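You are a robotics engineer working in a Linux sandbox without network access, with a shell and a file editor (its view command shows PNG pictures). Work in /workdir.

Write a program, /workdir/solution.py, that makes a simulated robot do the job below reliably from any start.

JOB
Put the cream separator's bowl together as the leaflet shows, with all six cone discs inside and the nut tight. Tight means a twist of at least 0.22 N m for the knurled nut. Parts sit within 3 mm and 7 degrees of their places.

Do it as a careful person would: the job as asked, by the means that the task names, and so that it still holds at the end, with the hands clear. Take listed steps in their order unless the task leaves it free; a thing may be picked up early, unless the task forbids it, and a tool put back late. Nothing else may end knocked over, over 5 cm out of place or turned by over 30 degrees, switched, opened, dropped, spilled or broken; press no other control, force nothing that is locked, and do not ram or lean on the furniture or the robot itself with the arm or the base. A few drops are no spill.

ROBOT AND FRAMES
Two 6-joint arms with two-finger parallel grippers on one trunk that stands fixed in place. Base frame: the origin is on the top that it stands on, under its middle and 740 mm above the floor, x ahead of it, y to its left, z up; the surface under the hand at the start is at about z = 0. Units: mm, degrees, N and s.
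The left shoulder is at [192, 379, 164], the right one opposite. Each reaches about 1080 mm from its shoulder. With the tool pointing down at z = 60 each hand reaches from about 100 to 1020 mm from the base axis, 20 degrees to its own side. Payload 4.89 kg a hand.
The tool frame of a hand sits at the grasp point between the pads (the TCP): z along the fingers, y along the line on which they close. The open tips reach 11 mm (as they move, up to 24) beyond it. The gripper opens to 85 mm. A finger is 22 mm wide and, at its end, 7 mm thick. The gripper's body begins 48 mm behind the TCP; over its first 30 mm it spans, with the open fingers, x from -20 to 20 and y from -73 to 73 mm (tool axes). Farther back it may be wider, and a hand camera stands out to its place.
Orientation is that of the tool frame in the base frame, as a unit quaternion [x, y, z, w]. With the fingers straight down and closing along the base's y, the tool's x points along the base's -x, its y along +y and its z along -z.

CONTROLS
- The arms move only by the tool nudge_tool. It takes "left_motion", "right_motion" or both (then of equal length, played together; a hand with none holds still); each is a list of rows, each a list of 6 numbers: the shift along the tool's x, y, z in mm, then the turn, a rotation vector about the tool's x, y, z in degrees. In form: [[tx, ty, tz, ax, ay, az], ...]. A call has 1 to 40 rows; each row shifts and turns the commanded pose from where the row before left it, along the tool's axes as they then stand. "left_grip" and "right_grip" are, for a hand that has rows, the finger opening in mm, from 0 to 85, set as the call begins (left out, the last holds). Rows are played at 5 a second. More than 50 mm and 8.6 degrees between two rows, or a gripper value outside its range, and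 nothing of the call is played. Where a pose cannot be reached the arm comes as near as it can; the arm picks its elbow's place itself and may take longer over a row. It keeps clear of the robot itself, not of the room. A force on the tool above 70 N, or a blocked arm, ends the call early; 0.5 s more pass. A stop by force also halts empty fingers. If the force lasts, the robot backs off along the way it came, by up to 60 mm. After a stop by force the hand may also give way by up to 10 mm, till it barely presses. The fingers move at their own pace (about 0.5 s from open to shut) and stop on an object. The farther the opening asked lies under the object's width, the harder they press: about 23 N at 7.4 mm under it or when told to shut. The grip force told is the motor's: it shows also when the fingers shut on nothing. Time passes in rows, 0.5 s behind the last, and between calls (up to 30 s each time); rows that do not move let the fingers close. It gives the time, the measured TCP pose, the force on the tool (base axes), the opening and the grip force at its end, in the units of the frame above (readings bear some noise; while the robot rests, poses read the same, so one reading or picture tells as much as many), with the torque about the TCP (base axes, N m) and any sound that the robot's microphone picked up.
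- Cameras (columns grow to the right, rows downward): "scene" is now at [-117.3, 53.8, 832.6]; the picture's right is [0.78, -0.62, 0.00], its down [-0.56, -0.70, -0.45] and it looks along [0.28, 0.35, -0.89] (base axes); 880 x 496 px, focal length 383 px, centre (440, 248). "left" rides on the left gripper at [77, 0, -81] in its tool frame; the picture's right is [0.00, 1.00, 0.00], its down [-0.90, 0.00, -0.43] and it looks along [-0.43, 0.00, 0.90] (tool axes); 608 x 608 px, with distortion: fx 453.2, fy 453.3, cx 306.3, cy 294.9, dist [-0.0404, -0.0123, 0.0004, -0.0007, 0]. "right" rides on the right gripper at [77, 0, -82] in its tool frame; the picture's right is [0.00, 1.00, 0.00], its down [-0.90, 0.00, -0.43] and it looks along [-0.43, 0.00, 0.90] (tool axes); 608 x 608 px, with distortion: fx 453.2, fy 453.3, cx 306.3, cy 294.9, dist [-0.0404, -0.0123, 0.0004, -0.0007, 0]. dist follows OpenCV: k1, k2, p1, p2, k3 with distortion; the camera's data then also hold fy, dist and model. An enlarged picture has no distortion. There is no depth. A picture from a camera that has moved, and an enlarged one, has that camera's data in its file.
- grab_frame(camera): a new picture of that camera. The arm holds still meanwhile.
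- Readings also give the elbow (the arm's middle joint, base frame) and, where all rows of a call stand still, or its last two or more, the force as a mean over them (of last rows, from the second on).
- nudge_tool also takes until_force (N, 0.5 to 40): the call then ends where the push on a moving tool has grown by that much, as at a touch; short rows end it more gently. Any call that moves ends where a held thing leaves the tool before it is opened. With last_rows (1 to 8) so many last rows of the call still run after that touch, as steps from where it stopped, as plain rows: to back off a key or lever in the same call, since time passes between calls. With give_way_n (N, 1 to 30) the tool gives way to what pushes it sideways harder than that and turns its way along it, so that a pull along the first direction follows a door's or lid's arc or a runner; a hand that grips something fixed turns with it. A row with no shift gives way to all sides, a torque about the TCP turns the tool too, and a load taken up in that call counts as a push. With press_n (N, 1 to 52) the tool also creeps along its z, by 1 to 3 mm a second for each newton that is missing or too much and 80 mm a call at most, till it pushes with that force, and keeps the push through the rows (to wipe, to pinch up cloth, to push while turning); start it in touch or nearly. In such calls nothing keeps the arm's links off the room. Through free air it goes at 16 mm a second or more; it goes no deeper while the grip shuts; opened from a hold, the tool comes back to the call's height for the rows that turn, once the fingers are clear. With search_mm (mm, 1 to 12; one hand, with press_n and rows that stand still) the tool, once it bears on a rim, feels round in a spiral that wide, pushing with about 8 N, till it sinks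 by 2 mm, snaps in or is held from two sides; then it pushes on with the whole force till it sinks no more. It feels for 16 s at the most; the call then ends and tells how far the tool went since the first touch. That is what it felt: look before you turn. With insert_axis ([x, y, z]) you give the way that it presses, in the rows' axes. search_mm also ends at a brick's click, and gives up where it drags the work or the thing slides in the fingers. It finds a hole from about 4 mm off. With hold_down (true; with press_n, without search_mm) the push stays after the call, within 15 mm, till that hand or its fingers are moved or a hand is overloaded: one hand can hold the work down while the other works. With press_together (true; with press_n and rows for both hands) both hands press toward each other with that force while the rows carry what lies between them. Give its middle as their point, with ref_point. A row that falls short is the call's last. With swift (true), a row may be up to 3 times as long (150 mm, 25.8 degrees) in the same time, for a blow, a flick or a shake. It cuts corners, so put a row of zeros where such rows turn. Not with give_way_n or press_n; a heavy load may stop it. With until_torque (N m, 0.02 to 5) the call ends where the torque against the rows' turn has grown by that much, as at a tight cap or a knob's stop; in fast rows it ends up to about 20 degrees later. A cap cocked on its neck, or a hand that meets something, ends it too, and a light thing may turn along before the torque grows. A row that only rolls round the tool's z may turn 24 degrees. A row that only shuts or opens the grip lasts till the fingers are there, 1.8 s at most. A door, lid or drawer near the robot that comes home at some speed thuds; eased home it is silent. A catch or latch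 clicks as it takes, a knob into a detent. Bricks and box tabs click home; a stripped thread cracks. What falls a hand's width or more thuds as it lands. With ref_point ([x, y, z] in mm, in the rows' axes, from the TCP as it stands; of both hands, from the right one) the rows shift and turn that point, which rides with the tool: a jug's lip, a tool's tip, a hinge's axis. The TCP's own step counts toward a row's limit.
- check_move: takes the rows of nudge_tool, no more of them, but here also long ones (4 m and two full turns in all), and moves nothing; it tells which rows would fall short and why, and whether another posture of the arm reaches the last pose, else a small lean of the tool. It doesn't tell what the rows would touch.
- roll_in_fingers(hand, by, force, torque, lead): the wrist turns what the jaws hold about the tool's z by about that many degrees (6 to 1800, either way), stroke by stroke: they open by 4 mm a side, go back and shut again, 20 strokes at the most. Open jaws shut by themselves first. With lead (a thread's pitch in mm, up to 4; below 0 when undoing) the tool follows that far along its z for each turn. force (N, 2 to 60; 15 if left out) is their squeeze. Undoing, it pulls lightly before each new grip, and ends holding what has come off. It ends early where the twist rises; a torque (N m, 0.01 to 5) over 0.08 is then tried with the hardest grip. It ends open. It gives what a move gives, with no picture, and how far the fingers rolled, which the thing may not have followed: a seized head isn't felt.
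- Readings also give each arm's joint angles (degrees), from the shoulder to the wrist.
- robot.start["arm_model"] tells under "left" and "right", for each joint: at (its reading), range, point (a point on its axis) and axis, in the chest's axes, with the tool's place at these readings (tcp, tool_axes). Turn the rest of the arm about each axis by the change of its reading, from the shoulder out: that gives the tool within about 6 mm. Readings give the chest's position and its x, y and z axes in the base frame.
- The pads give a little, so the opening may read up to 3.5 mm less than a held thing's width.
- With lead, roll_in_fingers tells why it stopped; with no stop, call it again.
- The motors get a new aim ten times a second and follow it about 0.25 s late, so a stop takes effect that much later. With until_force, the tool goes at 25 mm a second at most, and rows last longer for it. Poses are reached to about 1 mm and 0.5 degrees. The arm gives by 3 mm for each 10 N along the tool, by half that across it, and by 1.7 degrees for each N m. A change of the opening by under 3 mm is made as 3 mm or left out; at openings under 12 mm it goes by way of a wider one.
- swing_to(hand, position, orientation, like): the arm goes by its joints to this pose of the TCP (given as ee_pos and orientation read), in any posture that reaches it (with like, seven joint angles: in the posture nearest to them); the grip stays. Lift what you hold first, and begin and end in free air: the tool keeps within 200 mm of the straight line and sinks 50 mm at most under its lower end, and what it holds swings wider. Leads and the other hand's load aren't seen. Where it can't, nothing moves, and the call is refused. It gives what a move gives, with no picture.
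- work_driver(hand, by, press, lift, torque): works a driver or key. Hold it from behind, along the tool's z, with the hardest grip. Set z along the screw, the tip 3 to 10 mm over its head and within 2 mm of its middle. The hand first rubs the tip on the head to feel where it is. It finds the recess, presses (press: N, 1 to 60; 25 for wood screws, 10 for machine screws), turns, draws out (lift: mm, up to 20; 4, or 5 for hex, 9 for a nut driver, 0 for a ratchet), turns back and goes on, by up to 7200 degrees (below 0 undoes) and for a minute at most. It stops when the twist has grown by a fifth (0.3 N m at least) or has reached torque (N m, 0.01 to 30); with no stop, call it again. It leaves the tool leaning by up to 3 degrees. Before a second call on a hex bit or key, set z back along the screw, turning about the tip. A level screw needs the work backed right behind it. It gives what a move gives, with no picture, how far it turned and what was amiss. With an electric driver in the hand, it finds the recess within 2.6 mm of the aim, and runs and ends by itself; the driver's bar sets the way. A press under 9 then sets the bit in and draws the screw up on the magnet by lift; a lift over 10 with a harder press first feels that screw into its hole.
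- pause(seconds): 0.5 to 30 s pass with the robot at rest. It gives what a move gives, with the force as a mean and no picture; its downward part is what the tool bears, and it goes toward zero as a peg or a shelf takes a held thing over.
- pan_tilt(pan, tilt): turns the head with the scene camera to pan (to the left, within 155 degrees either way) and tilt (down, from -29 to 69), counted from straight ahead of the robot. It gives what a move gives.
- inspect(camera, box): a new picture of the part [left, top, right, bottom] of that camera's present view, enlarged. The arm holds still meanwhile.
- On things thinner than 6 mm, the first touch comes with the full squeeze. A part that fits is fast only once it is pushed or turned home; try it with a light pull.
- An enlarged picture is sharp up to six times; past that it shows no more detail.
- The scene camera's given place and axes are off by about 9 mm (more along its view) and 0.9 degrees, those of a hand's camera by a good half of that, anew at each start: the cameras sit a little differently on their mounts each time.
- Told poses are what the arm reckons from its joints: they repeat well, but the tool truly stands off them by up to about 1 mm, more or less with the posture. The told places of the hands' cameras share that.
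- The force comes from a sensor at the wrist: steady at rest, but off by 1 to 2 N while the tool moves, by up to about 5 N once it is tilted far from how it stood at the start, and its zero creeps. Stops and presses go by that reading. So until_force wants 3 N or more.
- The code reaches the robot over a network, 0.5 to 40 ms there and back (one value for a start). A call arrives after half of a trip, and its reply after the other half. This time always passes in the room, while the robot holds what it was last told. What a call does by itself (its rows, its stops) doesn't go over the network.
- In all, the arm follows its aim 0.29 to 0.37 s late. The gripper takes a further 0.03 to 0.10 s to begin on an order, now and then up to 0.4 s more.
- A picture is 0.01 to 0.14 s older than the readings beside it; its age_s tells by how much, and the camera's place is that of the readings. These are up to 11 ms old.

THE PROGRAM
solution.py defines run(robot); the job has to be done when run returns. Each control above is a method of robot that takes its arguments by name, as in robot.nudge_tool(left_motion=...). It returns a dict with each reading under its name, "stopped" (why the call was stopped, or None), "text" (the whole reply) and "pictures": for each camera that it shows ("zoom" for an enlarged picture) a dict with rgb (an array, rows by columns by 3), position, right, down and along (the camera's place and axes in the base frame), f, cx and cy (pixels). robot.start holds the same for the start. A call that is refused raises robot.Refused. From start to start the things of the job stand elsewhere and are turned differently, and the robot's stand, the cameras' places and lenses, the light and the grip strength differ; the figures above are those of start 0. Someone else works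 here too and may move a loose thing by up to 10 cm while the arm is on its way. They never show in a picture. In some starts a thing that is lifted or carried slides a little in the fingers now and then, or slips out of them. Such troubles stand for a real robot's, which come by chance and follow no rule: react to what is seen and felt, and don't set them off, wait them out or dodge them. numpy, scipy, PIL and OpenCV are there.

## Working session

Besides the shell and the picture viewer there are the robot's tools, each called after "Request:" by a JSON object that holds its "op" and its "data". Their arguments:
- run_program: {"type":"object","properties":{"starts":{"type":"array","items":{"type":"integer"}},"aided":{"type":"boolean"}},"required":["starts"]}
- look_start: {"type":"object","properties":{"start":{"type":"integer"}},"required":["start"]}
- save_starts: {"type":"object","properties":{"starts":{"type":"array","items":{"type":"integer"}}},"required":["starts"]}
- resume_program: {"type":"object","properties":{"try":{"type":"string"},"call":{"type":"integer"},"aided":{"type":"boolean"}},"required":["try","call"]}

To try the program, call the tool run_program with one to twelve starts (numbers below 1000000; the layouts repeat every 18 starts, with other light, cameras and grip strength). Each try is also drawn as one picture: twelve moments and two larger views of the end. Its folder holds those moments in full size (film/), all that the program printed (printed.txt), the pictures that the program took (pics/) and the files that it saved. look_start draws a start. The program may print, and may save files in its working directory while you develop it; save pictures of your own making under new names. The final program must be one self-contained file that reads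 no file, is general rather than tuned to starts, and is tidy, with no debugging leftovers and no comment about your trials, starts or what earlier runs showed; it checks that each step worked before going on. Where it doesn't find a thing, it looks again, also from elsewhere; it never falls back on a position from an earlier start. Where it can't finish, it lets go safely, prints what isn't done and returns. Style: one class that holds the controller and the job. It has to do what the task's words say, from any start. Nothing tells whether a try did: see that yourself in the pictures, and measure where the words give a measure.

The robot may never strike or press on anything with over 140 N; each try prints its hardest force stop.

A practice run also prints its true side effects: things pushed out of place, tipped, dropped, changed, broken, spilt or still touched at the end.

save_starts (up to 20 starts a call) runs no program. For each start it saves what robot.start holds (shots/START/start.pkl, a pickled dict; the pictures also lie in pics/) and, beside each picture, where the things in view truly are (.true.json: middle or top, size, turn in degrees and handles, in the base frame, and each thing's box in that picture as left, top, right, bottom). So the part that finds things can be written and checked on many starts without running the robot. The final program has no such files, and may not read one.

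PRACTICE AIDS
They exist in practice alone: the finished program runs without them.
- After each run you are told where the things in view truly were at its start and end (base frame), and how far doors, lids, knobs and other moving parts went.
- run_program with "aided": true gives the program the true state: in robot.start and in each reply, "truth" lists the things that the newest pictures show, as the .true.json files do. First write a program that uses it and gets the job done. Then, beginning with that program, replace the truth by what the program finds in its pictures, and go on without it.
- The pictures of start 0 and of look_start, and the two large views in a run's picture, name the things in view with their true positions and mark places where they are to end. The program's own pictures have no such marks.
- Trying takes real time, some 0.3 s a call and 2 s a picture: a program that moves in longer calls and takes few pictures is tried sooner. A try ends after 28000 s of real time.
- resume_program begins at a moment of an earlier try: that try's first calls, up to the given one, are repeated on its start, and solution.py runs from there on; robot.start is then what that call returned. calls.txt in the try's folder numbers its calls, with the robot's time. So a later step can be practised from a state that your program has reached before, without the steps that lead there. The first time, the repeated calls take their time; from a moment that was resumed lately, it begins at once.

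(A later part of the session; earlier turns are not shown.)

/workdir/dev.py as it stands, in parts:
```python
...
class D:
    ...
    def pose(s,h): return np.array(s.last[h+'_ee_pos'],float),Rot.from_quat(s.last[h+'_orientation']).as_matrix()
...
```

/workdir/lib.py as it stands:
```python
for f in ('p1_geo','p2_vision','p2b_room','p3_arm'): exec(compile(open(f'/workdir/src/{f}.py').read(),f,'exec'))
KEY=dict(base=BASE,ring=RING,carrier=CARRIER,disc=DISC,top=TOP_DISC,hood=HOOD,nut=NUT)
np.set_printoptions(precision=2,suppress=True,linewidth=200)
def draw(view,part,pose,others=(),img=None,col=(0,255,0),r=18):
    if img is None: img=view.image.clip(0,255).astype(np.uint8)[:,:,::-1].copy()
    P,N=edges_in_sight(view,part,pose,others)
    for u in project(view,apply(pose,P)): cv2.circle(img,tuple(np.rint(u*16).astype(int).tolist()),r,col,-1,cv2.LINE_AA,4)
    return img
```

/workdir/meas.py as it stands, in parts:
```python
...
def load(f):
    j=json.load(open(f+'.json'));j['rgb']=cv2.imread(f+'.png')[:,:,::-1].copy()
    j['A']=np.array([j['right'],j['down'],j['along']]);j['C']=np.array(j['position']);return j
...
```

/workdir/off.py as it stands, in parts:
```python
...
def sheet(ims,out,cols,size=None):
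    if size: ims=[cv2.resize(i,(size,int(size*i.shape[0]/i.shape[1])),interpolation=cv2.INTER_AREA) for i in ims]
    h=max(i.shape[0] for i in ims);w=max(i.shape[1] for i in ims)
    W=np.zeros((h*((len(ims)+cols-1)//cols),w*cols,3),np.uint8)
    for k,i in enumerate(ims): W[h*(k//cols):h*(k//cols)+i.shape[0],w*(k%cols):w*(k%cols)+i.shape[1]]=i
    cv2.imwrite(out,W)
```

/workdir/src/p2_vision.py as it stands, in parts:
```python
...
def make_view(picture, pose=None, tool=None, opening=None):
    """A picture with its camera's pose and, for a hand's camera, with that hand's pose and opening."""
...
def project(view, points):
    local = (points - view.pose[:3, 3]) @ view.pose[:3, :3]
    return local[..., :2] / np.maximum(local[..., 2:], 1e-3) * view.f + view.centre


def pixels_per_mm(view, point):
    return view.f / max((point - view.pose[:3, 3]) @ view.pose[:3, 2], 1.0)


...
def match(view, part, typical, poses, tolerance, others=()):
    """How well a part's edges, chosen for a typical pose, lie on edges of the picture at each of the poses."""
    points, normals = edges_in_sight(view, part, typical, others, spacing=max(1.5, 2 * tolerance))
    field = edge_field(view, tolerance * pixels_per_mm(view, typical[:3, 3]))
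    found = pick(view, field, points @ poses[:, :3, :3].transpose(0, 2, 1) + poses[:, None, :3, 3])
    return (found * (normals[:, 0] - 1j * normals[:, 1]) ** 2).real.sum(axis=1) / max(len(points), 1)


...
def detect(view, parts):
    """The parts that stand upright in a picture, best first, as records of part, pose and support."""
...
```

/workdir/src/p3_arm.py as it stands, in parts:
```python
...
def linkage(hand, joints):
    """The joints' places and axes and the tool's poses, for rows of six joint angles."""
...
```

```bash
cd /workdir && cat solution.py && cat t9.py && cat off.py && cat mont.py && ls runs | tail -30 && cat dev.py
```

```text
import pickle
def run(robot):
    out={'start':{k:v for k,v in robot.start.items() if k!='pictures'},'wide':[],'tiles':[]}
    for pan,tilt in((-20,52),(60,52),(20,63)):
        robot.pan_tilt(pan=pan,tilt=tilt)
        r=robot.grab_frame(camera='scene');out['wide'].append(r['pictures']['scene'])
    for x in(220,420):
        for y in(100,190,280):
            r=robot.inspect(camera='scene',box=[x,y,x+266,y+150]);out['tiles'].append((r['pictures']['zoom'],r['truth']))
    pickle.dump(out,open('data.pkl','wb'))
from lib import *
import pickle,glob,time
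from off import sheet
ims=[]
for f in sorted(glob.glob('runs/01[78]_*/data.pkl'),key=lambda f:int(f.split('start')[1][:3])%18):
    d=pickle.load(open(f,'rb'));s=int(f.split('start')[1][:3])
    sp=[arm_spheres(h,np.delete(d['start'][h+'_joint angles'],2),hand_spheres(85)) for h in HANDS]
    C=np.vstack([sp[0][0][0],sp[1][0][0],MAST[:,:3]]);R=np.r_[sp[0][1],sp[1][1],MAST[:,3]]
    views=[make_view(p) for p in d['wide']]
    t0=time.time();S=find_sides(views,C,R);t1=time.time();L,sc=find_leaflet(views,C,R)
    t=[t for t in d['start']['truth'] if t['name']=='leaflet'][0]
    print(s%18,[(round(np.degrees(np.arctan2(n[1],n[0]))),round(o)) for n,o in S],'leaf',L[:2,3]-t['centre'][:2],round(yaw_of(L)-t['yaw'],1),round(sc,2),'%.1f %.1f'%(t1-t0,time.time()-t1))
    v=views[2];im=d['wide'][2]['rgb'][:,:,::-1].copy()
    for n,o in S:
        for u in project(v,n*o+np.cross(UP,n)*np.arange(-1200,1200,15.)[:,None]): cv2.circle(im,tuple(int(x) for x in u.clip(-9,999)),2,(0,255,0),-1)
    ims.append(im)
sheet(ims,'pics/g.png',4,440)
import json,glob,cv2,numpy as np
np.set_printoptions(precision=2,suppress=True,linewidth=200)
def loadpic(f):
    f=f[:-4] if f.endswith('.png') else f
    j=json.load(open(f+'.json'));j['rgb']=cv2.imread(f+'.png')[:,:,::-1].copy();return j
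def draw(V,view,body,pose,others=(),img=None,col=(0,255,0)):
    if img is None: img=view.image.clip(0,255).astype(np.uint8)[:,:,::-1].copy()
    P,N=V.edges_in_sight(view,body,pose,others)
    for u in V.project(view,V.apply(pose,P)): cv2.circle(img,tuple(np.rint(u*16).astype(int).tolist()),18,col,-1,cv2.LINE_AA,4)
    return img
def sheet(ims,out,cols,size=None):
    if size: ims=[cv2.resize(i,(size,int(size*i.shape[0]/i.shape[1])),interpolation=cv2.INTER_AREA) for i in ims]
    h=max(i.shape[0] for i in ims);w=max(i.shape[1] for i in ims)
    W=np.zeros((h*((len(ims)+cols-1)//cols),w*cols,3),np.uint8)
    for k,i in enumerate(ims): W[h*(k//cols):h*(k//cols)+i.shape[0],w*(k%cols):w*(k%cols)+i.shape[1]]=i
    cv2.imwrite(out,W)
import sys
from PIL import Image, ImageDraw
def mont(out,files,cols,scale=1.0,crop=None):
    ims=[Image.open(f).convert('RGB') for f in files]
    if crop: ims=[i.crop(crop) for i in ims]
    ims=[i.resize((int(i.width*scale),int(i.height*scale)),Image.LANCZOS) for i in ims]
    w=max(i.width for i in ims);h=max(i.height for i in ims)
    W=Image.new('RGB',(w*cols,h*((len(ims)+cols-1)//cols)))
    for k,i in enumerate(ims):
        ImageDraw.Draw(i).text((3,3),files[k].split('/')[-1][:-4],fill=(255,255,0))
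        W.paste(i,(w*(k%cols),h*(k//cols)))
    W.save(out)
if __name__=='__main__':
    mont(sys.argv[1],sys.argv[4:],int(sys.argv[2]),float(sys.argv[3]))
006_start10
007_start10
008_start10
009_start10
010_start10
011_start28
012_start28
013_start28
013_start46
014_start34
015_start28
016_start28
017_start108
017_start109
017_start110
017_start111
017_start112
017_start113
017_start114
017_start115
018_start117
018_start118
018_start119
018_start120
018_start121
018_start122
018_start123
018_start124
018_start125
018_start134
import numpy as np, time
from scipy.spatial.transform import Rotation as Rot
from kin import *
np.set_printoptions(precision=2,suppress=True,linewidth=200)
class D:
    def __init__(s,robot):
        s.r=robot; s.last=robot.start; s.n=0; s.truth={}
        s.take(robot.start)
    def take(s,r):
        if 'left_ee_pos' in r: s.last=r
        if 'truth' in r: s.T=r['truth']
        return r
    def things(s,name): return [t for t in s.T if name in t['name']]
    def pose(s,h): return np.array(s.last[h+'_ee_pos'],float),Rot.from_quat(s.last[h+'_orientation']).as_matrix()
    def rows(s,p,R,p1,R1,step=40,turn=8):
        rv=Rot.from_matrix(R.T@R1).as_rotvec()
        n=int(max(1,np.ceil(np.linalg.norm(p1-p)/step),np.ceil(np.degrees(np.linalg.norm(rv))/turn)))
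        out=[]
        for i in range(n):
            Ri=R@Rot.from_rotvec(rv*i/n).as_matrix()
            out.append([*(Ri.T@(p1-p)/n),*np.degrees(rv/n)])
        return [[float(x) for x in r] for r in out]
    def go(s,h,p1,R1=None,step=40,turn=8,grip=None,say=True,**kw):
        p,R=s.pose(h); p1=np.array(p1,float)
        if R1 is None: R1=R
        rows=s.rows(p,R,p1,R1,step,turn)
        while rows:
            a={h+'_motion':rows[:40]}; rows=rows[40:]
            if grip is not None: a[h+'_grip']=grip
            r=s.take(s.r.nudge_tool(**a,**kw))
            if r['stopped']: break
        if say: s.say(h,p1,R1,r)
        return r
    def say(s,h,p1,R1,r):
        if getattr(s,'quiet',0): return
        p,R=s.pose(h)
        x=[l[:70] for l in r["text"].split("\n") if not l.startswith(("left","right","chest","head","time_s","stopped"))]
        print(f"t{r['time_s']} {p} q7={r[h+'_joint angles'][6]} F{r[h+'_force']} Tz{r[h+'_wrist_torque'][2]} w{r[h+'_gripper_width']} g{r[h+'_grip_force']}",(r['stopped'] or '')[:75],x or '')
    def grip(s,h,w,n=1):
        p,R=s.pose(h)
        r=s.take(s.r.nudge_tool(**{h+'_motion':[[0]*6]*n,h+'_grip':w})); s.say(h,p,R,r); return r
    def aim(s,h,target,yaw,tilt,dist,off=0):
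        R=pose_R(yaw,tilt); al=R@np.array([-np.sin(np.radians(25.56-off)),0,np.cos(np.radians(25.56-off))])
        return np.array(target)-al*dist-R@[77,0,-81],R
    def zoom(s,h,target,radius):
        p,R=s.pose(h); c=p+R@[77,0,-81]; v=R.T@(np.array(target)-c)
        x,y,z=v[1],v@[-.902,0,-.4315],v@[-.4315,0,.902]
        u,w=306+453*x/z,295+453*y/z; k=max(51,453*radius/z)
        b=[int(max(0,u-k)),int(max(0,w-k)),int(min(608,u+k)),int(min(608,w+k))]
        return s.take(s.r.inspect(camera=h,box=b))
    def jgo(s,h,q1,n=15):
        M=s.r.start['arm_model'];ch=np.array(s.r.start['chest position'])
        q0=np.array(s.last[h+'_joint angles']);p,R=s.pose(h);rows=[]
        for t in np.linspace(0,1,n+1)[1:]:
            p1,R1=fk(M[h],q0+(np.array(q1)-q0)*t,ch);rows+=s.rows(p,R,p1,R1,49,8.5);p,R=p1,R1
        while rows:
            r=s.take(s.r.nudge_tool(**{h+'_motion':rows[:40]}));rows=rows[40:]
        s.say(h,p,R,r)
    def fine(s,h,p,R=None,**kw):
        s.go(h,p,R,say=False,**kw); return s.go(h,p,R)
    def pic(s,c): return s.take(s.r.grab_frame(camera=c))
    def tell(s,*names):
        for t in s.T:
            if any(n in t['name'] for n in names): print('   T',t['name'],t['centre'],t['yaw'],t['tilt'],t['foot_top_z'])
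def ext(w): return 11+np.sqrt(57**2-(37.5-(85-w)/2)**2)-43
```

View /workdir/start0/pics/000_scene.png

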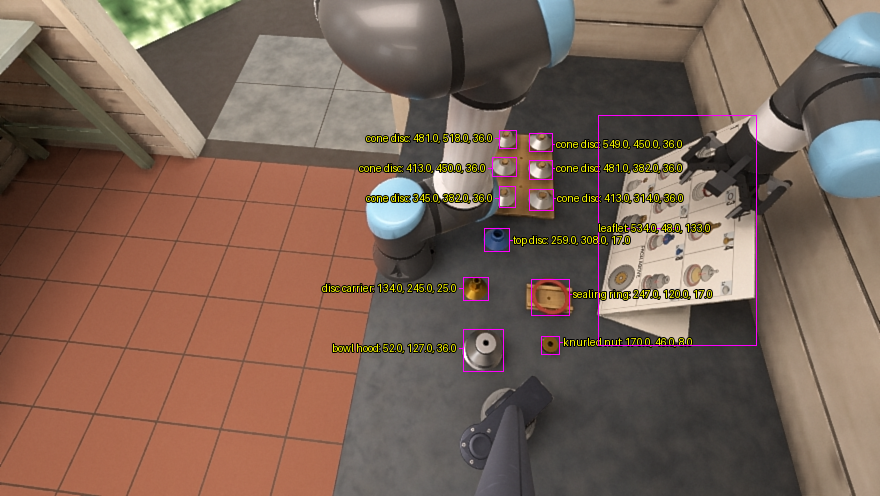

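```bash
cd /workdir && cat > t10.py <<'EOF'
from lib import *
import pickle,glob,time
NAME={'bowl base':BASE}
for f in sorted(glob.glob('runs/01[78]_*/data.pkl'),key=lambda f:int(f.split('start')[1][:3])%18):
    d=pickle.load(open(f,'rb'));s=int(f.split('start')[1][:3])
    T={}
    for tr in [d['start']['truth']]+[t for _,t in d['tiles']]:
        for t in tr: T[(t['name'],tuple(np.round(np.array(t['centre'][:2])/20)))]=t
    print(s%18,' '.join(f"{k[0].split()[-1][:4]}({t['centre'][0]:.0f},{t['centre'][1]:.0f})" for k,t in sorted(T.items())))
    print('    q',np.delete(d['start']['right_joint angles'],2).round(),np.delete(d['start']['left_joint angles'],2).round())
print(d['start']['truth'][0])
print(d['start'].keys())
EOF
python3 t10.py; tail -30 runs/018_start117/printed.txt; ls runs/018_start117
```

```text
0 hood(52,127) disc(345,382) disc(413,314) disc(413,450) disc(481,382) disc(481,518) disc(549,450) carr(134,245) nut(170,46) leaf(534,48) ring(247,120) base(309,484) disc(259,308)
    q [42.  9. 83. 92. 90. 42.] [-74. -12. 106.  94.  90. -74.]
1 hood(239,-40) disc(345,382) disc(413,314) disc(413,450) disc(481,382) disc(481,518) disc(549,450) carr(255,295) nut(103,57) leaf(603,153) ring(247,120) base(323,203) disc(135,248)
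    q [39. 20. 73. 93. 90. 39.] [-36. -24. 122.  98.  90. -36.]
2 hood(323,-244) disc(224,164) disc(224,260) disc(224,356) disc(320,164) disc(320,260) disc(320,356) carr(343,71) nut(226,63) leaf(588,76) ring(340,-90) base(108,95) disc(169,-68)
    q [40.  6. 87. 94. 90. 40.] [-73. -27. 121.  94.  90. -73.]
3 hood(358,-210) disc(224,264) disc(320,264) disc(320,360) disc(320,456) carr(101,195) nut(81,104) leaf(589,153) ring(340,10) base(238,136) disc(179,-138)
    q [42. 10. 79. 89. 90. 42.] [-28. -18. 114.  97.  90. -28.]
4 hood(81,112) disc(345,382) disc(413,314) disc(413,450) disc(481,382) disc(481,518) disc(549,450) carr(352,157) nut(297,205) leaf(554,81) ring(247,118) base(140,316) disc(129,10)
    q [38. 18. 80. 98. 90. 38.] [  0.  15.  85. 100.  90.   0.]
5 hood(112,57) disc(345,382) disc(413,314) disc(413,450) disc(481,382) disc(481,518) disc(549,450) carr(163,175) nut(199,-31) leaf(505,40) ring(247,120) base(342,220) disc(79,281)
    q [ 34.  14.  88. 102.  90.  34.] [-39.  -9. 102.  94.  90. -39.]
6 hood(186,17) disc(345,382) disc(413,314) disc(413,450) disc(481,382) disc(481,518) disc(549,450) carr(191,380) nut(6,177) leaf(534,39) ring(247,120) base(311,245) disc(82,257)
    q [42.  9. 80. 89. 90. 42.] [-44. -31. 120.  90.  90. -44.]
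7 hood(135,9) disc(345,382) disc(413,314) disc(413,450) disc(481,382) disc(481,518) disc(549,450) nut(20,88) leaf(504,37) ring(247,120) base(282,254) disc(115,169)
    q [40.  6. 85. 92. 90. 40.] [-32.  -2.  96.  95.  90. -32.]
8 hood(118,227) disc(345,382) disc(413,314) disc(413,450) disc(481,382) disc(481,518) disc(549,450) nut(278,246) leaf(588,142) ring(247,120) disc(-26,193)
    q [ 39.  20.  80. 100.  90.  39.] [-28. -14. 115. 100.  90. -28.]
9 hood(223,301) disc(345,382) disc(413,314) disc(413,450) disc(481,382) disc(481,518) disc(549,450) carr(114,157) nut(101,49) leaf(562,82) ring(247,120) base(341,196) disc(15,216)
    q [ 36.  16.  84. 101.  90.  36.] [-42. -31. 116.  85.  90. -42.]
10 hood(372,-333) disc(224,164) disc(224,260) disc(320,164) disc(320,260) disc(320,356) carr(184,-111) nut(282,-205) leaf(575,122) ring(340,-90) base(273,19) disc(139,37)
    q [ 27.  20.  80. 100.  90.  27.] [-44.  -6.  95.  89.  90. -44.]
11 hood(257,-69) disc(345,382) disc(413,314) disc(413,450) disc(481,382) disc(481,518) disc(549,450) carr(188,310) nut(164,225) leaf(574,120) ring(247,120) base(310,240) disc(133,76)
    q [ 35.  15.  85. 100.  90.  35.] [-74. -12. 103.  91.  90. -74.]
12 hood(161,-13) disc(345,382) disc(413,314) disc(413,450) disc(481,382) disc(481,518) disc(549,450) carr(141,253) leaf(506,54) ring(247,120) base(290,284) disc(349,175)
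    q [38. 18. 80. 99. 90. 38.] [-28. -16. 105.  89.  90. -28.]
13 hood(299,-203) disc(224,264) disc(224,360) disc(320,264) disc(320,360) carr(317,148) nut(218,-46) leaf(572,283) ring(340,10) base(171,162) disc(178,51)
    q [ 32.  12.  88. 100.  90.  32.] [-73.  -9. 109. 100.  90. -73.]
14 hood(230,-44) disc(345,382) disc(413,314) disc(413,450) disc(481,382) disc(481,518) disc(549,450) carr(206,402) nut(20,258) leaf(567,139) ring(247,120) base(315,231)
    q [39.  6. 84. 90. 90. 39.] [-36. -29. 125.  96.  90. -36.]
15 hood(193,296) disc(345,382) disc(413,314) disc(413,450) disc(481,382) disc(481,518) disc(549,450) carr(466,212) nut(122,234) leaf(579,106) ring(247,120) base(324,227) disc(264,-12)
    q [37. 18. 81. 98. 90. 37.] [-40.  -8. 108. 100.  90. -40.]
16 hood(181,-74) disc(345,382) disc(413,314) disc(413,450) disc(481,382) disc(481,518) disc(549,450) carr(152,313) nut(15,278) leaf(520,85) ring(247,120) disc(289,287)
    q [43. 10. 87. 97. 90. 43.] [-35. -16. 118. 102.  90. -35.]
17 hood(131,-62) disc(310,346) disc(378,279) disc(378,414) disc(445,346) disc(445,482) disc(513,414) carr(248,217) nut(-26,105) leaf(442,-26) ring(212,85) base(157,283) disc(101,137)
    q [ 42.  10.  90. 100.  90.  42.] [ -5. -47. 126.  79.  90.  -5.]
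{'name': 'separator bowl base', 'centre': [157.0, 283.0, 52.0], 'size': [86.0, 86.0, 103.0], 'yaw': -150.0, 'tilt': 0, 'foot_top_z': [0.0, 103.0]}
dict_keys(['stopped', 'text', 'time_s', 'left_ee_pos', 'left_orientation', 'left_force', 'left_wrist_torque', 'left_gripper_width', 'left_grip_force', 'left_joint angles', 'left_elbow', 'right_ee_pos', 'right_orientation', 'right_force', 'right_wrist_torque', 'right_gripper_width', 'right_grip_force', 'right_joint angles', 'right_elbow', 'chest position', 'chest axes', 'head pan, tilt', 'truth', 'arm_model'])
calls.txt
data.pkl
film
film.png
pics
printed.txt
solution.py
```

```bash
cd /workdir && cat >> lib.py <<'EOF'
TN={'separator bowl base':BASE,'sealing ring':RING,'disc carrier':CARRIER,'cone disc':DISC,'top disc':TOP_DISC,'bowl hood':HOOD,'knurled nut':NUT}
def truths(tr): return [(TN[t['name']],np.array([*t['centre'][:2],t['foot_top_z'][0]]),t) for t in tr if t['name'] in TN]
EOF
cat > t11.py <<'EOF'
from lib import *
import pickle,glob,time,sys
res=[]
for f in sorted(glob.glob('runs/01[78]_*/data.pkl'),key=lambda f:int(f.split('start')[1][:3])%18):
    d=pickle.load(open(f,'rb'));s=int(f.split('start')[1][:3])
    allT=[]
    for tr in [d['start']['truth']]+[t for _,t in d['tiles']]: allT+=truths(tr)
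    line=[];t0=time.time()
    for k,(pic,tr) in enumerate(d['tiles']):
        v=make_view(pic)
        for th in detect(v,PARTS):
            near=[(np.linalg.norm(p[:2]-th.pose[:2,3]),P,p) for P,p,_ in allT]
            dist,P,p=min(near,key=lambda x:x[0]+(0 if x[1] is th.part else 15))
            ok=P is th.part and dist<25
            res.append((s%18,k,th.part.name,th.pose[2,3],p[2],ok,th.support,dist,P.name,*(th.pose[:2,3]-p[:2])))
    print(s%18,'%.1f'%((time.time()-t0)/6),end='; ',flush=True)
pickle.dump(res,open('res.pkl','wb'))
print()
for P in PARTS:
    good=np.array([r[6] for r in res if r[2]==P.name and r[5] and abs(r[3]-r[4])<3]);wh=np.array([r[6] for r in res if r[2]==P.name and r[5] and abs(r[3]-r[4])>=3]);bad=np.array([r[6] for r in res if r[2]==P.name and not r[5]])
    print(P.name,len(good),np.percentile(good,[0,10,25,50,100]),'wrong h',len(wh),np.sort(wh)[-3:],'bad',len(bad),np.sort(bad)[-8:])
EOF
python3 t11.py
```

```text
0 2.1; 1 2.3; 2 2.3; 3 2.2; 4 1.5; 5 1.5; 6 1.4; 7 1.5; 8 1.9; 9 1.6; 10 2.1; 11 1.6; 12 2.4; 13 2.2; 14 1.5; 15 1.6; 16 1.4; 17 2.0; 
base 19 [0.46 0.53 0.55 0.65 0.79] wrong h 0 [] bad 229 [0.46 0.46 0.46 0.46 0.47 0.47 0.47 0.47]
sealing ring 30 [0.31 0.44 0.5  0.62 0.87] wrong h 31 [0.84 0.85 0.9 ] bad 3 [0.37 0.4  0.4 ]
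disc carrier 21 [0.55 0.59 0.67 0.73 0.89] wrong h 0 [] bad 45 [0.33 0.34 0.34 0.35 0.35 0.35 0.38 0.39]
cone disc 108 [0.2  0.54 0.65 0.79 0.96] wrong h 141 [0.88 0.88 0.9 ] bad 995 [0.65 0.69 0.71 0.72 0.72 0.73 0.74 0.78]
top disc 34 [0.29 0.69 0.74 0.81 0.98] wrong h 0 [] bad 1 [0.15]
hood 21 [0.26 0.5  0.52 0.61 0.87] wrong h 0 [] bad 105 [0.35 0.35 0.36 0.36 0.39 0.41 0.6  0.6 ]
nut 33 [0.59 0.63 0.7  0.76 0.93] wrong h 0 [] bad 151 [0.54 0.54 0.54 0.54 0.56 0.56 0.6  0.63]
```

```bash
cd /workdir && cat > t11.py <<'EOF'
from lib import *
import pickle,glob,time,sys
res=[]
for f in sorted(glob.glob('runs/01[78]_*/data.pkl'),key=lambda f:int(f.split('start')[1][:3])%18):
    d=pickle.load(open(f,'rb'));s=int(f.split('start')[1][:3])
    allT=[]
    for tr in [d['start']['truth']]+[t for _,t in d['tiles']]: allT+=truths(tr)
    line=[];t0=time.time()
    for k,(pic,tr) in enumerate(d['tiles']):
        v=make_view(pic)
        for th in detect(v,PARTS):
            near=[(np.linalg.norm(p[:2]-th.pose[:2,3]),P,p) for P,p,_ in allT]
            dist,P,p=min(near,key=lambda x:x[0]+(0 if x[1] is th.part else 15))
            ok=P is th.part and dist<25
            m=match(v,th.part,th.pose,th.pose[None],0.6)[0]
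            u=project(v,th.pose[:3,3]+th.part.height/2*UP);r=(max(th.part.radius,th.part.height/2)+12)*pixels_per_mm(v,th.pose[:3,3])
            im=draw(v,th.part,th.pose,r=6);crop=cv2.getRectSubPix(im,(int(2*r),int(2*r)),tuple(u.tolist()))
            res.append(Record(s=s%18,k=k,name=th.part.name,h=th.pose[2,3],th=p[2],ok=ok,sup=th.support,m=m,dist=dist,near=P.name,pos=th.pose[:2,3],crop=cv2.resize(crop,(110,110))))
pickle.dump(res,open('res.pkl','wb'))
EOF
cat > t12.py <<'EOF'
from lib import *
import pickle
from off import sheet
res=pickle.load(open('res.pkl','rb'));ims=[]
for P in PARTS:
    good=sorted([r for r in res if r.name==P.name and r.ok and abs(r.h-r.th)<3],key=lambda r:r.m);bad=sorted([r for r in res if r.name==P.name and not r.ok],key=lambda r:-r.m)
    print(P.name,len(good),np.array([r.m for r in good[:8]]),np.median([r.m for r in good]).round(2),'bad',np.array([r.m for r in bad[:8]]))
    row=good[:5]+bad[:7]
    for r in row:
        c=r.crop.copy();cv2.putText(c,f'{r.m:.2f} {r.sup:.2f}',(1,12),0,0.4,(0,255,255) if r.ok else (255,255,255),1);ims.append(c)
    ims+=[np.zeros((110,110,3),np.uint8)]*(12-len(row))
sheet(ims,'pics/g.png',12)
EOF
python3 t11.py; python3 t12.py
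```

```text
base 19 [0.36 0.68 0.69 0.75 0.78 0.79 0.8  0.8 ] 0.81 bad [0.64 0.58 0.55 0.53 0.53 0.52 0.52 0.52]
sealing ring 30 [0.81 0.85 0.85 0.87 0.88 0.88 0.88 0.88] 0.89 bad [0.86 0.82 0.8 ]
disc carrier 21 [0.63 0.69 0.69 0.71 0.72 0.74 0.74 0.74] 0.74 bad [0.45 0.39 0.38 0.36 0.36 0.36 0.36 0.35]
cone disc 108 [0.26 0.27 0.3  0.4  0.42 0.44 0.54 0.54] 0.78 bad [0.84 0.83 0.82 0.82 0.82 0.82 0.81 0.81]
top disc 34 [0.52 0.89 0.9  0.91 0.91 0.91 0.92 0.92] 0.95 bad [0.27]
hood 21 [0.23 0.86 0.86 0.88 0.88 0.88 0.88 0.88] 0.89 bad [0.78 0.77 0.54 0.51 0.49 0.48 0.48 0.45]
nut 33 [0.78 0.79 0.82 0.83 0.85 0.85 0.85 0.85] 0.88 bad [0.85 0.66 0.66 0.66 0.65 0.64 0.64 0.63]
```

View /workdir/pics/g.png

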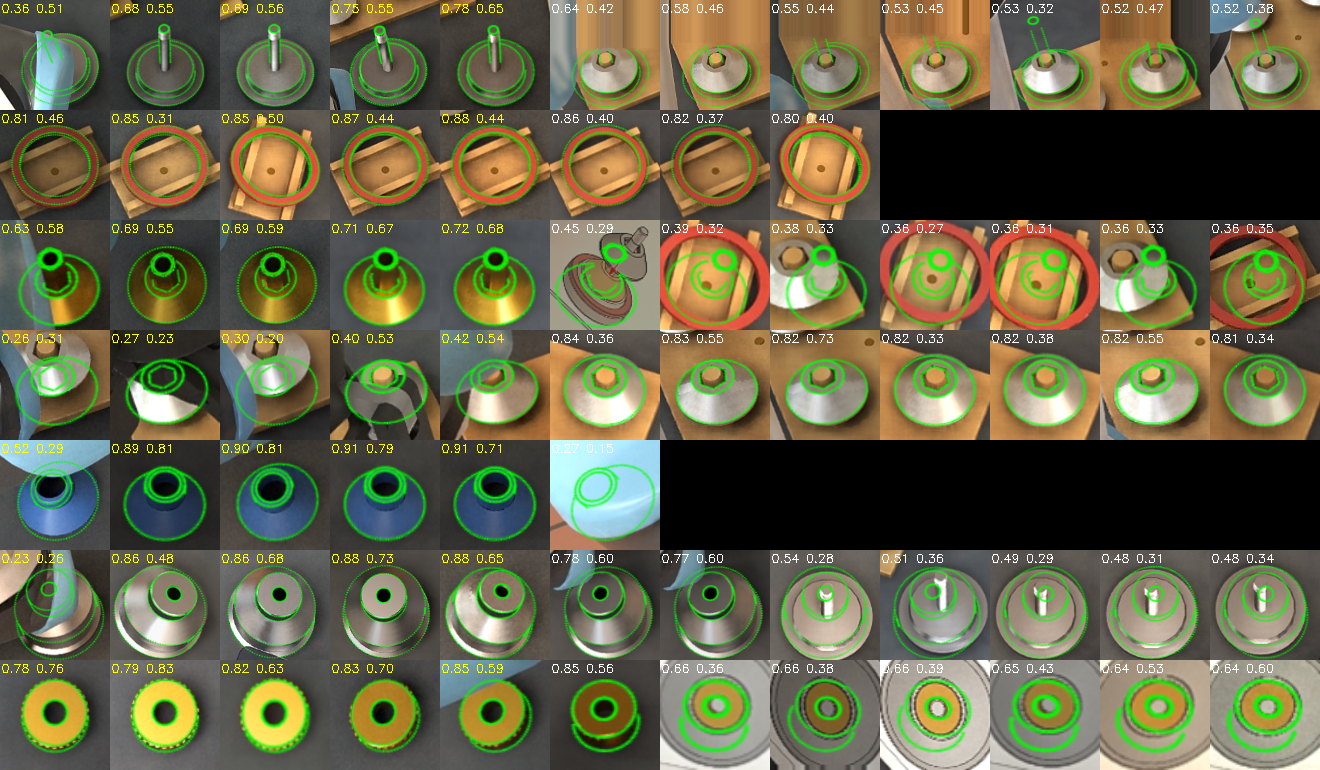

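```bash
cd /workdir && for r in 011_start28 012_start28 014_start34; do echo "== $r"; cat runs/$r/solution.py | tail -42; cut -c1-190 runs/$r/printed.txt | tail -42; done
```

```text
== 011_start28
import sys
sys.path.insert(0,'/workdir')
from exp1 import *
def run(robot):
    d=setup(robot);h='right'
    def turn(rows,**k):
        p,R=d.pose(h);r=d.take(robot.nudge_tool(right_motion=rows,**k)); d.say(h,p,R,r);d.pic(h);d.tell('nut','base')
    turn([[0]*6]*5,press_n=5)
    for i in range(3): turn([[0,0,0,0,0,15]]*4,press_n=5)
    turn([[0,0,-1,0,0,0]]*3+[[0]*6]*3,until_force=4)
   T separator bowl base [273.0, 19.0, 52.0] 5.0 0 [0.0, 103.0]
   T sealing ring [277.0, 18.0, 22.0] -97.0 8 [12.0, 32.0]
   T separator bowl base [273.0, 19.0, 52.0] 5.0 0 [0.0, 103.0]
   T bowl hood [273.0, 20.0, 65.0] 42.0 1 [28.0, 101.0]
   T separator bowl base [273.0, 19.0, 52.0] 5.0 0 [0.0, 103.0]
   T knurled nut [273.0, 20.0, 115.0] 42.0 0 [107.0, 123.0]
t66.9 [272.8  19.1 131.2] q7=-62.1 F[-0.1, 0.8, 0.2] Tz0.01 w31.5 g28.5 stopped in row 5 (right hand): the force on the tool changed by as much as  
   T separator bowl base [273.0, 20.0, 52.0] 5.0 0 [0.0, 103.0]
   T knurled nut [273.0, 20.0, 110.0] 42.0 0 [102.0, 117.0]
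t68.6 [272.8  19.1 131.1] q7=-62.1 F[-0.4, 0.2, 2.5] Tz-0.01 w31.5 g28.5  
   T separator bowl base [273.0, 20.0, 52.0] 5.0 0 [0.0, 103.0]
   T knurled nut [273.0, 20.0, 110.0] 42.0 0 [102.0, 117.0]
t70.2 [272.4  19.3 130.8] q7=-2.3 F[-4.2, -0.7, 5.2] Tz0.05 w31.5 g29.3  
   T separator bowl base [273.0, 20.0, 52.0] 5.0 0 [0.0, 103.0]
   T knurled nut [273.0, 20.0, 109.0] -17.0 0 [102.0, 117.0]
t71.7 [273.1  19.6 130.5] q7=57.9 F[0.1, -0.4, 2.7] Tz0.04 w31.5 g28.8  
   T separator bowl base [274.0, 20.0, 52.0] 3.0 0 [0.0, 103.0]
   T knurled nut [274.0, 20.0, 109.0] -78.0 0 [102.0, 117.0]
t73.2 [273.5  19.6 130.2] q7=117.8 F[2.8, 3.1, 2.2] Tz0.04 w31.5 g29.0  
   T separator bowl base [274.0, 19.0, 52.0] 3.0 0 [0.0, 103.0]
   T knurled nut [274.0, 19.0, 109.0] -138.0 0 [101.0, 116.0]
t75.1 [272.9  19.5 130.2] q7=118.0 F[2.7, 0.8, -2.8] Tz0.01 w31.5 g28.7  
   T separator bowl base [274.0, 19.0, 52.0] 3.0 0 [0.0, 103.0]
   T knurled nut [273.0, 19.0, 109.0] -138.0 0 [101.0, 116.0]
== 012_start28
import sys
sys.path.insert(0,'/workdir')
from dev import *
def run(robot):
    d=D(robot);h='right'
    def turn(rows,look=True,**k):
        p,R=d.pose(h);r=d.take(robot.nudge_tool(right_motion=rows,**k))
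        if look: d.say(h,p,R,r);d.pic(h);print([(t['name'][-4:],t['centre'],t['yaw']) for t in d.T if t['name'][-4:] in('base','hood',' nut')])
        return r
    turn([[0]*6])
    for i in range(9):
        turn([[0]*6],False,right_grip=44)
        q=d.last['right_joint angles'][6];n=int(np.ceil((q+150)/23))
        p,R=d.pose(h);turn([[0,0,0,0,0,-(q+150)/n]]*n,False)
        turn([[0]*6],False,right_grip=0)
        r=turn([[0,0,1.75/24,0,0,15]]*20,until_torque=0.12)
        if r['stopped']: break
    for press in (3,15,30):
        turn([[0]*6],False,right_grip=44)
        q=d.last['right_joint angles'][6];n=int(np.ceil((q+100)/23))
        turn([[0,0,0,0,0,-(q+100)/n]]*n,False)
        turn([[0]*6],False,right_grip=0)
        turn([[0]*6]*3,press_n=press)
        for k in range(3):
            turn([[0,0,0,0,0,2]]*8+[[0]*6]*2,press_n=press)
t76.0 [272.9  19.5 130.3] q7=118.0 F[2.7, 0.6, -3.2] Tz0.01 w31.5 g28.6  
[('base', [274.0, 19.0, 52.0], 3.0), ('hood', [274.0, 19.0, 55.0], 39.0), (' nut', [273.0, 19.0, 109.0], -138.0)]
t86.1 [273.1  19.1 129.4] q7=149.5 F[-0.1, 0.9, 0.1] Tz0.05 w31.5 g28.2  
[('base', [274.0, 19.0, 52.0], 3.0), ('hood', [274.0, 19.0, 55.0], 39.0), (' nut', [274.0, 19.0, 107.0], -78.0)]
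t98.0 [273.3  19.2 127.5] q7=150.3 F[0.1, 0.3, 0.0] Tz0.06 w33.6 g28.8  
[('base', [274.0, 19.0, 52.0], 3.0), ('hood', [274.0, 19.0, 55.0], 39.0), (' nut', [274.0, 19.0, 105.0], -19.0)]
t109.1 [273.1  19.1 125.6] q7=149.5 F[0.2, -0.1, 0.1] Tz0.05 w33.6 g28.6  
[('base', [274.0, 19.0, 52.0], 3.0), ('hood', [274.0, 19.0, 55.0], 39.0), (' nut', [274.0, 19.0, 104.0], 42.0)]
t120.1 [273.2  18.8 123.4] q7=149.7 F[0.2, 0.4, 0.3] Tz0.06 w31.5 g29.1  
[('base', [273.0, 19.0, 52.0], 3.0), ('hood', [274.0, 19.0, 55.0], 39.0), (' nut', [273.0, 19.0, 102.0], 101.0)]
t132.1 [273.2  18.9 121.5] q7=150.1 F[0.3, 0.0, 0.7] Tz0.05 w33.6 g29.2  
[('base', [273.0, 19.0, 52.0], 3.0), ('hood', [274.0, 19.0, 55.0], 39.0), (' nut', [273.0, 19.0, 100.0], 161.0)]
t142.9 [273.   18.9 119.4] q7=149.8 F[0.2, 0.2, 0.2] Tz0.04 w33.3 g28.8  
[('base', [273.0, 19.0, 52.0], 3.0), ('hood', [273.0, 19.0, 55.0], 39.0), (' nut', [273.0, 19.0, 99.0], -136.0)]
t155.2 [273.5  19.4 118.5] q7=79.8 F[0.3, 0.2, 0.5] Tz-0.14 w31.2 g29.2 stopped in row 16 (right hand): the torque grew by the amount asked; the co 
[('base', [274.0, 19.0, 52.0], -170.0), ('hood', [274.0, 19.0, 55.0], -133.0), (' nut', [274.0, 19.0, 98.0], -9.0)]
t161.6 [273.5  19.4 118.3] q7=-99.9 F[-0.6, -1.2, 5.4] Tz0.02 w31.5 g28.5  
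[('base', [274.0, 19.0, 52.0], -169.0), ('hood', [274.0, 19.0, 55.0], -133.0), (' nut', [274.0, 19.0, 98.0], -9.0)]
t164.3 [273.6  19.8 118.2] q7=-84.1 F[0.8, -0.3, 3.3] Tz0.18 w31.5 g28.2  
[('base', [274.0, 20.0, 52.0], 175.0), ('hood', [274.0, 20.0, 55.0], -149.0), (' nut', [274.0, 20.0, 98.0], -25.0)]
t167.1 [273.4  19.3 118. ] q7=-68.0 F[0.6, 1.0, 2.7] Tz0.19 w31.5 g29.1  
[('base', [274.0, 19.0, 52.0], 159.0), ('hood', [274.0, 19.0, 55.0], -165.0), (' nut', [274.0, 19.0, 98.0], -41.0)]
t169.8 [273.8  19.7 117.8] q7=-52.1 F[0.8, -0.7, 4.5] Tz0.2 w31.5 g29.0  
[('base', [274.0, 20.0, 52.0], 144.0), ('hood', [274.0, 19.0, 55.0], 180.0), (' nut', [274.0, 20.0, 98.0], -56.0)]
t175.2 [273.8  19.6 116.8] q7=-100.2 F[-2.0, -3.4, 15.7] Tz-0.01 w31.5 g29.0  
[('base', [274.0, 19.0, 52.0], 146.0), ('hood', [274.0, 19.0, 55.0], -178.0), (' nut', [274.0, 19.0, 98.0], -55.0)]
t177.9 [273.7  20.1 115.7] q7=-84.7 F[1.0, -2.0, 14.3] Tz0.3 w31.5 g29.0  
[('base', [275.0, 20.0, 52.0], 133.0), ('hood', [274.0, 20.0, 55.0], 169.0), (' nut', [275.0, 20.0, 98.0], -69.0)]
t180.7 [273.7  20.5 114.8] q7=-68.8 F[0.4, 0.6, 13.8] Tz0.35 w31.5 g28.4  
[('base', [274.0, 20.0, 52.0], 117.0), ('hood', [274.0, 20.0, 55.0], 153.0), (' nut', [274.0, 20.0, 98.0], -84.0)]
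t183.4 [273.8  19.8 113.8] q7=-53.0 F[-0.5, -0.9, 16.7] Tz0.34 w31.5 g28.9  
[('base', [274.0, 20.0, 52.0], 102.0), ('hood', [274.0, 20.0, 55.0], 137.0), (' nut', [274.0, 20.0, 98.0], -100.0)]
t188.6 [273.8  19.6 106.7] q7=-99.5 F[-5.4, -6.4, 28.0] Tz0.12 w41.1 g29.4  
[('base', [274.0, 20.0, 52.0], 102.0), ('hood', [274.0, 20.0, 55.0], 137.0), (' nut', [274.0, 20.0, 98.0], -100.0)]
t191.3 [274.6  21.  106.4] q7=-84.0 F[0.7, -1.7, 28.6] Tz0.5 w41.1 g29.1  
[('base', [275.0, 21.0, 52.0], 87.0), ('hood', [275.0, 21.0, 55.0], 122.0), (' nut', [275.0, 21.0, 98.0], -115.0)]
t194.0 [274.4  21.  106.4] q7=-68.0 F[1.6, -2.1, 29.2] Tz0.45 w41.1 g28.6  
[('base', [275.0, 21.0, 52.0], 73.0), ('hood', [275.0, 21.0, 55.0], 106.0), (' nut', [275.0, 21.0, 98.0], -129.0)]
t196.7 [274.6  21.  106.3] q7=-52.2 F[1.3, 0.1, 31.6] Tz0.49 w41.1 g28.9  
[('base', [275.0, 21.0, 52.0], 58.0), ('hood', [275.0, 21.0, 55.0], 90.0), (' nut', [275.0, 21.0, 98.0], -144.0)]
== 014_start34
import sys,pickle
sys.path.insert(0,'/workdir')
from dev import *
def run(robot):
    d=D(robot)
    M=robot.start['arm_model'];ch=np.array(robot.start['chest position'])
    q0=np.array(robot.start['left_joint angles']);q1=np.array([q0[0],-12,0,30,18,90,q0[6]])
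    for t in np.linspace(0,1,7)[1:]:
        q=q0+(q1-q0)*t;p,R=fk(M['left'],q,ch)
        try:
            r=d.take(robot.swing_to(hand='left',position=p.tolist(),orientation=Rot.from_matrix(R).as_quat().tolist(),like=q.tolist()))
            print(r['time_s'],q,r['left_joint angles'],r['stopped'],r['text'][:150])
        except robot.Refused as e: print('refused',e)
    h='right'
    d.go(h,[300,50,330],pose_R(90))
    for z,t in ((150,-45),(330,-50),(380,-80)):
        d.go(h,[230,60,z],pose_R(180,t)); d.take(robot.inspect(camera=h,box=[0,0,608,608]))
    d.go(h,[230,60,330],pose_R(180,-30));d.go(h,[200,150,330],pose_R(120,0))
    d.go(h,[-20,190,200],pose_R(-90,-30)) if 0 else None
    for pan,tilt in((0,60),(60,60),(-40,69),(20,45)):
        robot.pan_tilt(pan=pan,tilt=tilt);print(pan,tilt,robot.grab_frame(camera='scene')['pictures']['scene']['position'])
    p,R=d.pose(h)
    r=robot.check_move(right_motion=[[*(R.T@(np.array([0,40,100])-p)).tolist(),0,0,0]]);print({k:v for k,v in r.items() if k!='pictures'})
1.2 [-31.2  -19.42   0.   102.25  82.83  90.   -31.2 ] [-31.2, -19.4, 0.0, 102.2, 82.8, 90.0, -31.2] None time_s: 1.2
left_ee_pos: [426.8, 485.6, 371.8]
left_orientation: [0.0, 1.0, 0.0, 0.0]
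left_force: [-0.2, -0.1, 0.3]
left_wrist_torque: [0.02, -0.04, 0
2.3 [-31.2  -17.93   0.    87.8   69.87  90.   -31.2 ] [-31.2, -17.9, 0.0, 87.8, 69.9, 90.0, -31.2] None time_s: 2.3
left_ee_pos: [417.8, 480.4, 461.6]
left_orientation: [0.0, 1.0, 0.0, 0.0]
left_force: [-0.3, -0.5, -0.1]
left_wrist_torque: [0.08, -0.03, 
3.4 [-31.2  -16.45   0.    73.35  56.9   90.   -31.2 ] [-31.2, -16.5, 0.0, 73.4, 57.0, 90.0, -31.1] None time_s: 3.4
left_ee_pos: [393.2, 464.7, 543.8]
left_orientation: [0.0, 1.0, 0.0, 0.001]
left_force: [0.1, -0.1, 0.2]
left_wrist_torque: [0.03, 0.02, 0
4.6 [-31.2  -14.97   0.    58.9   43.93  90.   -31.2 ] [-31.2, -15.0, 0.0, 59.0, 44.1, 90.0, -31.2] None time_s: 4.6
left_ee_pos: [353.9, 441.3, 615.0]
left_orientation: [0.0, 1.0, 0.0, 0.001]
left_force: [0.2, -0.4, 0.4]
left_wrist_torque: [0.07, 0.03, 0
5.7 [-31.2  -13.48   0.    44.45  30.97  90.   -31.2 ] [-31.2, -13.6, 0.0, 44.6, 31.1, 90.0, -31.1] None time_s: 5.7
left_ee_pos: [302.9, 410.2, 671.4]
left_orientation: [0.0, 1.0, 0.0, 0.001]
left_force: [0.1, -0.3, 0.5]
left_wrist_torque: [0.06, 0.02, 0
6.8 [-31.2 -12.    0.   30.   18.   90.  -31.2] [-31.1, -12.0, 0.0, 30.0, 18.1, 90.0, -31.1] None time_s: 6.8
left_ee_pos: [243.6, 374.2, 710.7]
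left_orientation: [0.0, 1.0, 0.0, 0.001]
left_force: [0.3, -0.1, 0.2]
left_wrist_torque: [0.01, 0.05, 0
t9.9 [299.4  49.4 330.1] q7=-41.7 F[0.1, 0.2, 0.5] Tz0.0 w85.2 g0.0  
t13.1 [230.3  59.4 150.2] q7=-148.3 F[1.5, 0.1, 1.5] Tz0.03 w85.2 g0.0  
t14.8 [229.8  60.1 330.2] q7=-150.9 F[1.3, 0.4, 0.8] Tz0.06 w85.2 g0.1  
t16.3 [231.1  60.4 380. ] q7=-172.3 F[3.0, 0.8, 1.5] Tz0.12 w85.2 g0.2  
t18.4 [229.4  61.1 330.1] q7=-139.1 F[0.7, 0.0, 1.0] Tz0.02 w85.2 g0.0  
t20.8 [200.  150.2 329.8] q7=-56.9 F[-0.2, 0.4, 0.2] Tz0.01 w85.2 g0.0  
0 60 [-86.8  -0.1 836.6]
60 60 [-123.4   63.4  836.6]
-40 69 [-113.6  -38.7  826.2]
20 45 [-75.2  31.  857.9]
{'stopped': None, 'text': "right hand would fall short: row 1 (row 1: the arm would meet the robot's body; short by 75.0 mm and 0.0 degrees; no clear posture reaches the last pose from here;
```

```bash
cd /workdir && cat > t13.py <<'EOF'
from lib import *
import pickle,glob
for s in range(18):
    st=pickle.load(open(f'shots/{s}/start.pkl','rb'))
    out=[]
    for h in HANDS:
        q=np.delete(st[h+'_joint angles'],2);a=linkage(h,q)
        out.append(f"{q.round()} reach {a.reach[0]:.0f} err {np.linalg.norm(a.tool[0,:3,3]-st[h+'_ee_pos']):.1f}")
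    print(s,*out)
EOF
python3 t13.py; grep -h "stopped" runs/012_start28/calls.txt | cut -c1-400 | head; sed -n 1,12p runs/012_start28/calls.txt | cut -c1-250; cat exp1.py
```

```text
0 [36. 17. 80. 96. 90. 36.] reach 611 err 0.1 [-73.  -9. 100.  91.  90. -73.] reach 427 err 0.3
1 [ 42.   9.  91. 100.  90.  42.] reach 555 err 0.7 [-41.  -8.  97.  89.  90. -41.] reach 435 err 0.4
2 [40. 20. 76. 96. 90. 40.] reach 638 err 0.8 [-41.  -5.  95.  90.  90. -41.] reach 456 err 0.5
3 [28. 20. 69. 89. 90. 28.] reach 639 err 0.3 [-74. -12. 102.  90.  90. -74.] reach 405 err 0.4
4 [39.  5. 84. 89. 90. 39.] reach 532 err 0.7 [ 0. 15. 84. 99. 90.  0.] reach 594 err 0.1
5 [34. 14. 80. 93. 90. 34.] reach 591 err 0.6 [-35. -12. 104.  92.  90. -35.] reach 406 err 0.6
6 [40.  7. 82. 88. 90. 40.] reach 541 err 0.5 [-41. -10. 105.  95.  90. -41.] reach 415 err 0.3
7 [40. 20. 68. 88. 90. 40.] reach 641 err 0.8 [-74. -10. 111. 101.  90. -74.] reach 410 err 0.5
8 [39. 20. 67. 87. 90. 39.] reach 636 err 0.4 [-34. -18. 105.  88.  90. -34.] reach 362 err 0.2
9 [42.  9. 82. 92. 90. 42.] reach 560 err 0.5 [-36.  -4. 105. 101.  90. -36.] reach 458 err 0.5
10 [40.  7. 86. 93. 90. 40.] reach 540 err 0.6 [-44.  -5. 100.  95.  90. -44.] reach 451 err 0.6
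11 [42.  9. 82. 91. 90. 42.] reach 558 err 0.4 [-34.  -4. 102.  98.  90. -34.] reach 455 err 0.6
12 [38. 18. 78. 96. 90. 38.] reach 623 err 0.6 [-35.  -5. 106. 100.  90. -35.] reach 448 err 0.3
13 [42.  8. 84. 92. 90. 42.] reach 554 err 0.5 [-46. -10. 105.  94.  90. -46.] reach 413 err 0.2
14 [41.  7. 82. 89. 90. 41.] reach 546 err 0.4 [-41. -32. 112.  80.  90. -41.] reach 263 err 0.5
15 [ 35.  16.  84. 100.  90.  35.] reach 600 err 0.5 [-49.  -6. 104.  99.  90. -49.] reach 445 err 0.2
16 [36. 16. 78. 94. 90. 36.] reach 607 err 0.8 [142. -93.  79. -14.  90. 142.] reach -420 err 0.4
17 [35. 14. 79. 94. 90. 35.] reach 596 err 0.8 [ -6. -47. 123.  76.  90.  -6.] reach 167 err 0.3
1 3.7 s nudge_tool
2 10.4 s nudge_tool
3 12.3 s nudge_tool
4 14.0 s nudge_tool
5 15.9 s nudge_tool
6 16.8 s nudge_tool
7 18.3 s nudge_tool
8 20.4 s nudge_tool
9 21.9 s nudge_tool
10 22.8 s nudge_tool
11 24.8 s nudge_tool
12 25.7 s nudge_tool
from dev import *
def setup(robot):
    d=D(robot);h='right';d.quiet=1
    q=robot.start['left_joint angles']
    d.jgo('left',[q[0],-12,0,30,18,90,0]); d.jgo('left',[-160,-12,0,30,18,90,0])
    B=np.array([273,19,0.])
    d.go(h,[350,-50,250],pose_R(0),say=False)
    R=pose_R(0,36);C=np.array([340,-90,0.]); Y=R[:,1]
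    P=C-38*Y+[0,0,13.6]+R[:,0]*11-R[:,2]*ext(8)
    d.go(h,P+[0,0,80],R,grip=22,say=False);d.fine(h,P,R,step=15);d.grip(h,0,3)
    d.go(h,P+[0,0,120],R,step=20,say=False);P2=P-C+B
    d.fine(h,P2+[0,0,120],R);d.fine(h,P2+[0,0,25],R,step=15)
    d.go(h,P2+[0,0,5],R,step=2,until_force=4)
    p,_=d.pose(h); d.go(h,p+[0,0,1],R,say=False)
    d.grip(h,14,3); d.go(h,P2+[0,0,130],R); d.pic(h); d.tell('ring','base')
    C=np.array([372,-333,0.]);R=pose_R(0);z=57+ext(40)
    d.go(h,C+[0,0,170],R,grip=60,say=False);d.go(h,C+[0,0,z+20],R,say=False);d.go(h,C+[0,0,z],R,step=10,say=False);d.grip(h,0,3)
    d.go(h,C+[0,0,z+125],R,step=25,say=False);d.go(h,B+[0,0,z+125],R,say=False);d.fine(h,B+[0,0,z+110],R)
    d.go(h,B+[0,0,z+17],R,step=5,until_force=5);d.grip(h,55,2);d.go(h,B+[0,0,170],say=False);d.pic(h);d.tell('hood','base')
    C=np.array([282,-205,0.]);R=pose_R(110);z=3+ext(34)
    d.go(h,C+[0,0,170],R,grip=55,say=False)
    d.go(h,C+[0,0,z+30],R,say=False)
    d.go(h,C+[0,0,z],R,step=10,until_force=6,say=False)
    d.grip(h,0,3)
    d.go(h,C+[0,0,z+125],R,step=25,say=False)
    d.go(h,B+[0,0,z+125],R,say=False);d.fine(h,B+[0,0,z+110],R);d.pic(h);d.tell('nut','base')
    d.quiet=0;d.go(h,B+[0,0,z+90],R,step=2,until_force=5);d.pic(h);d.tell('nut','base')
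    return d
```

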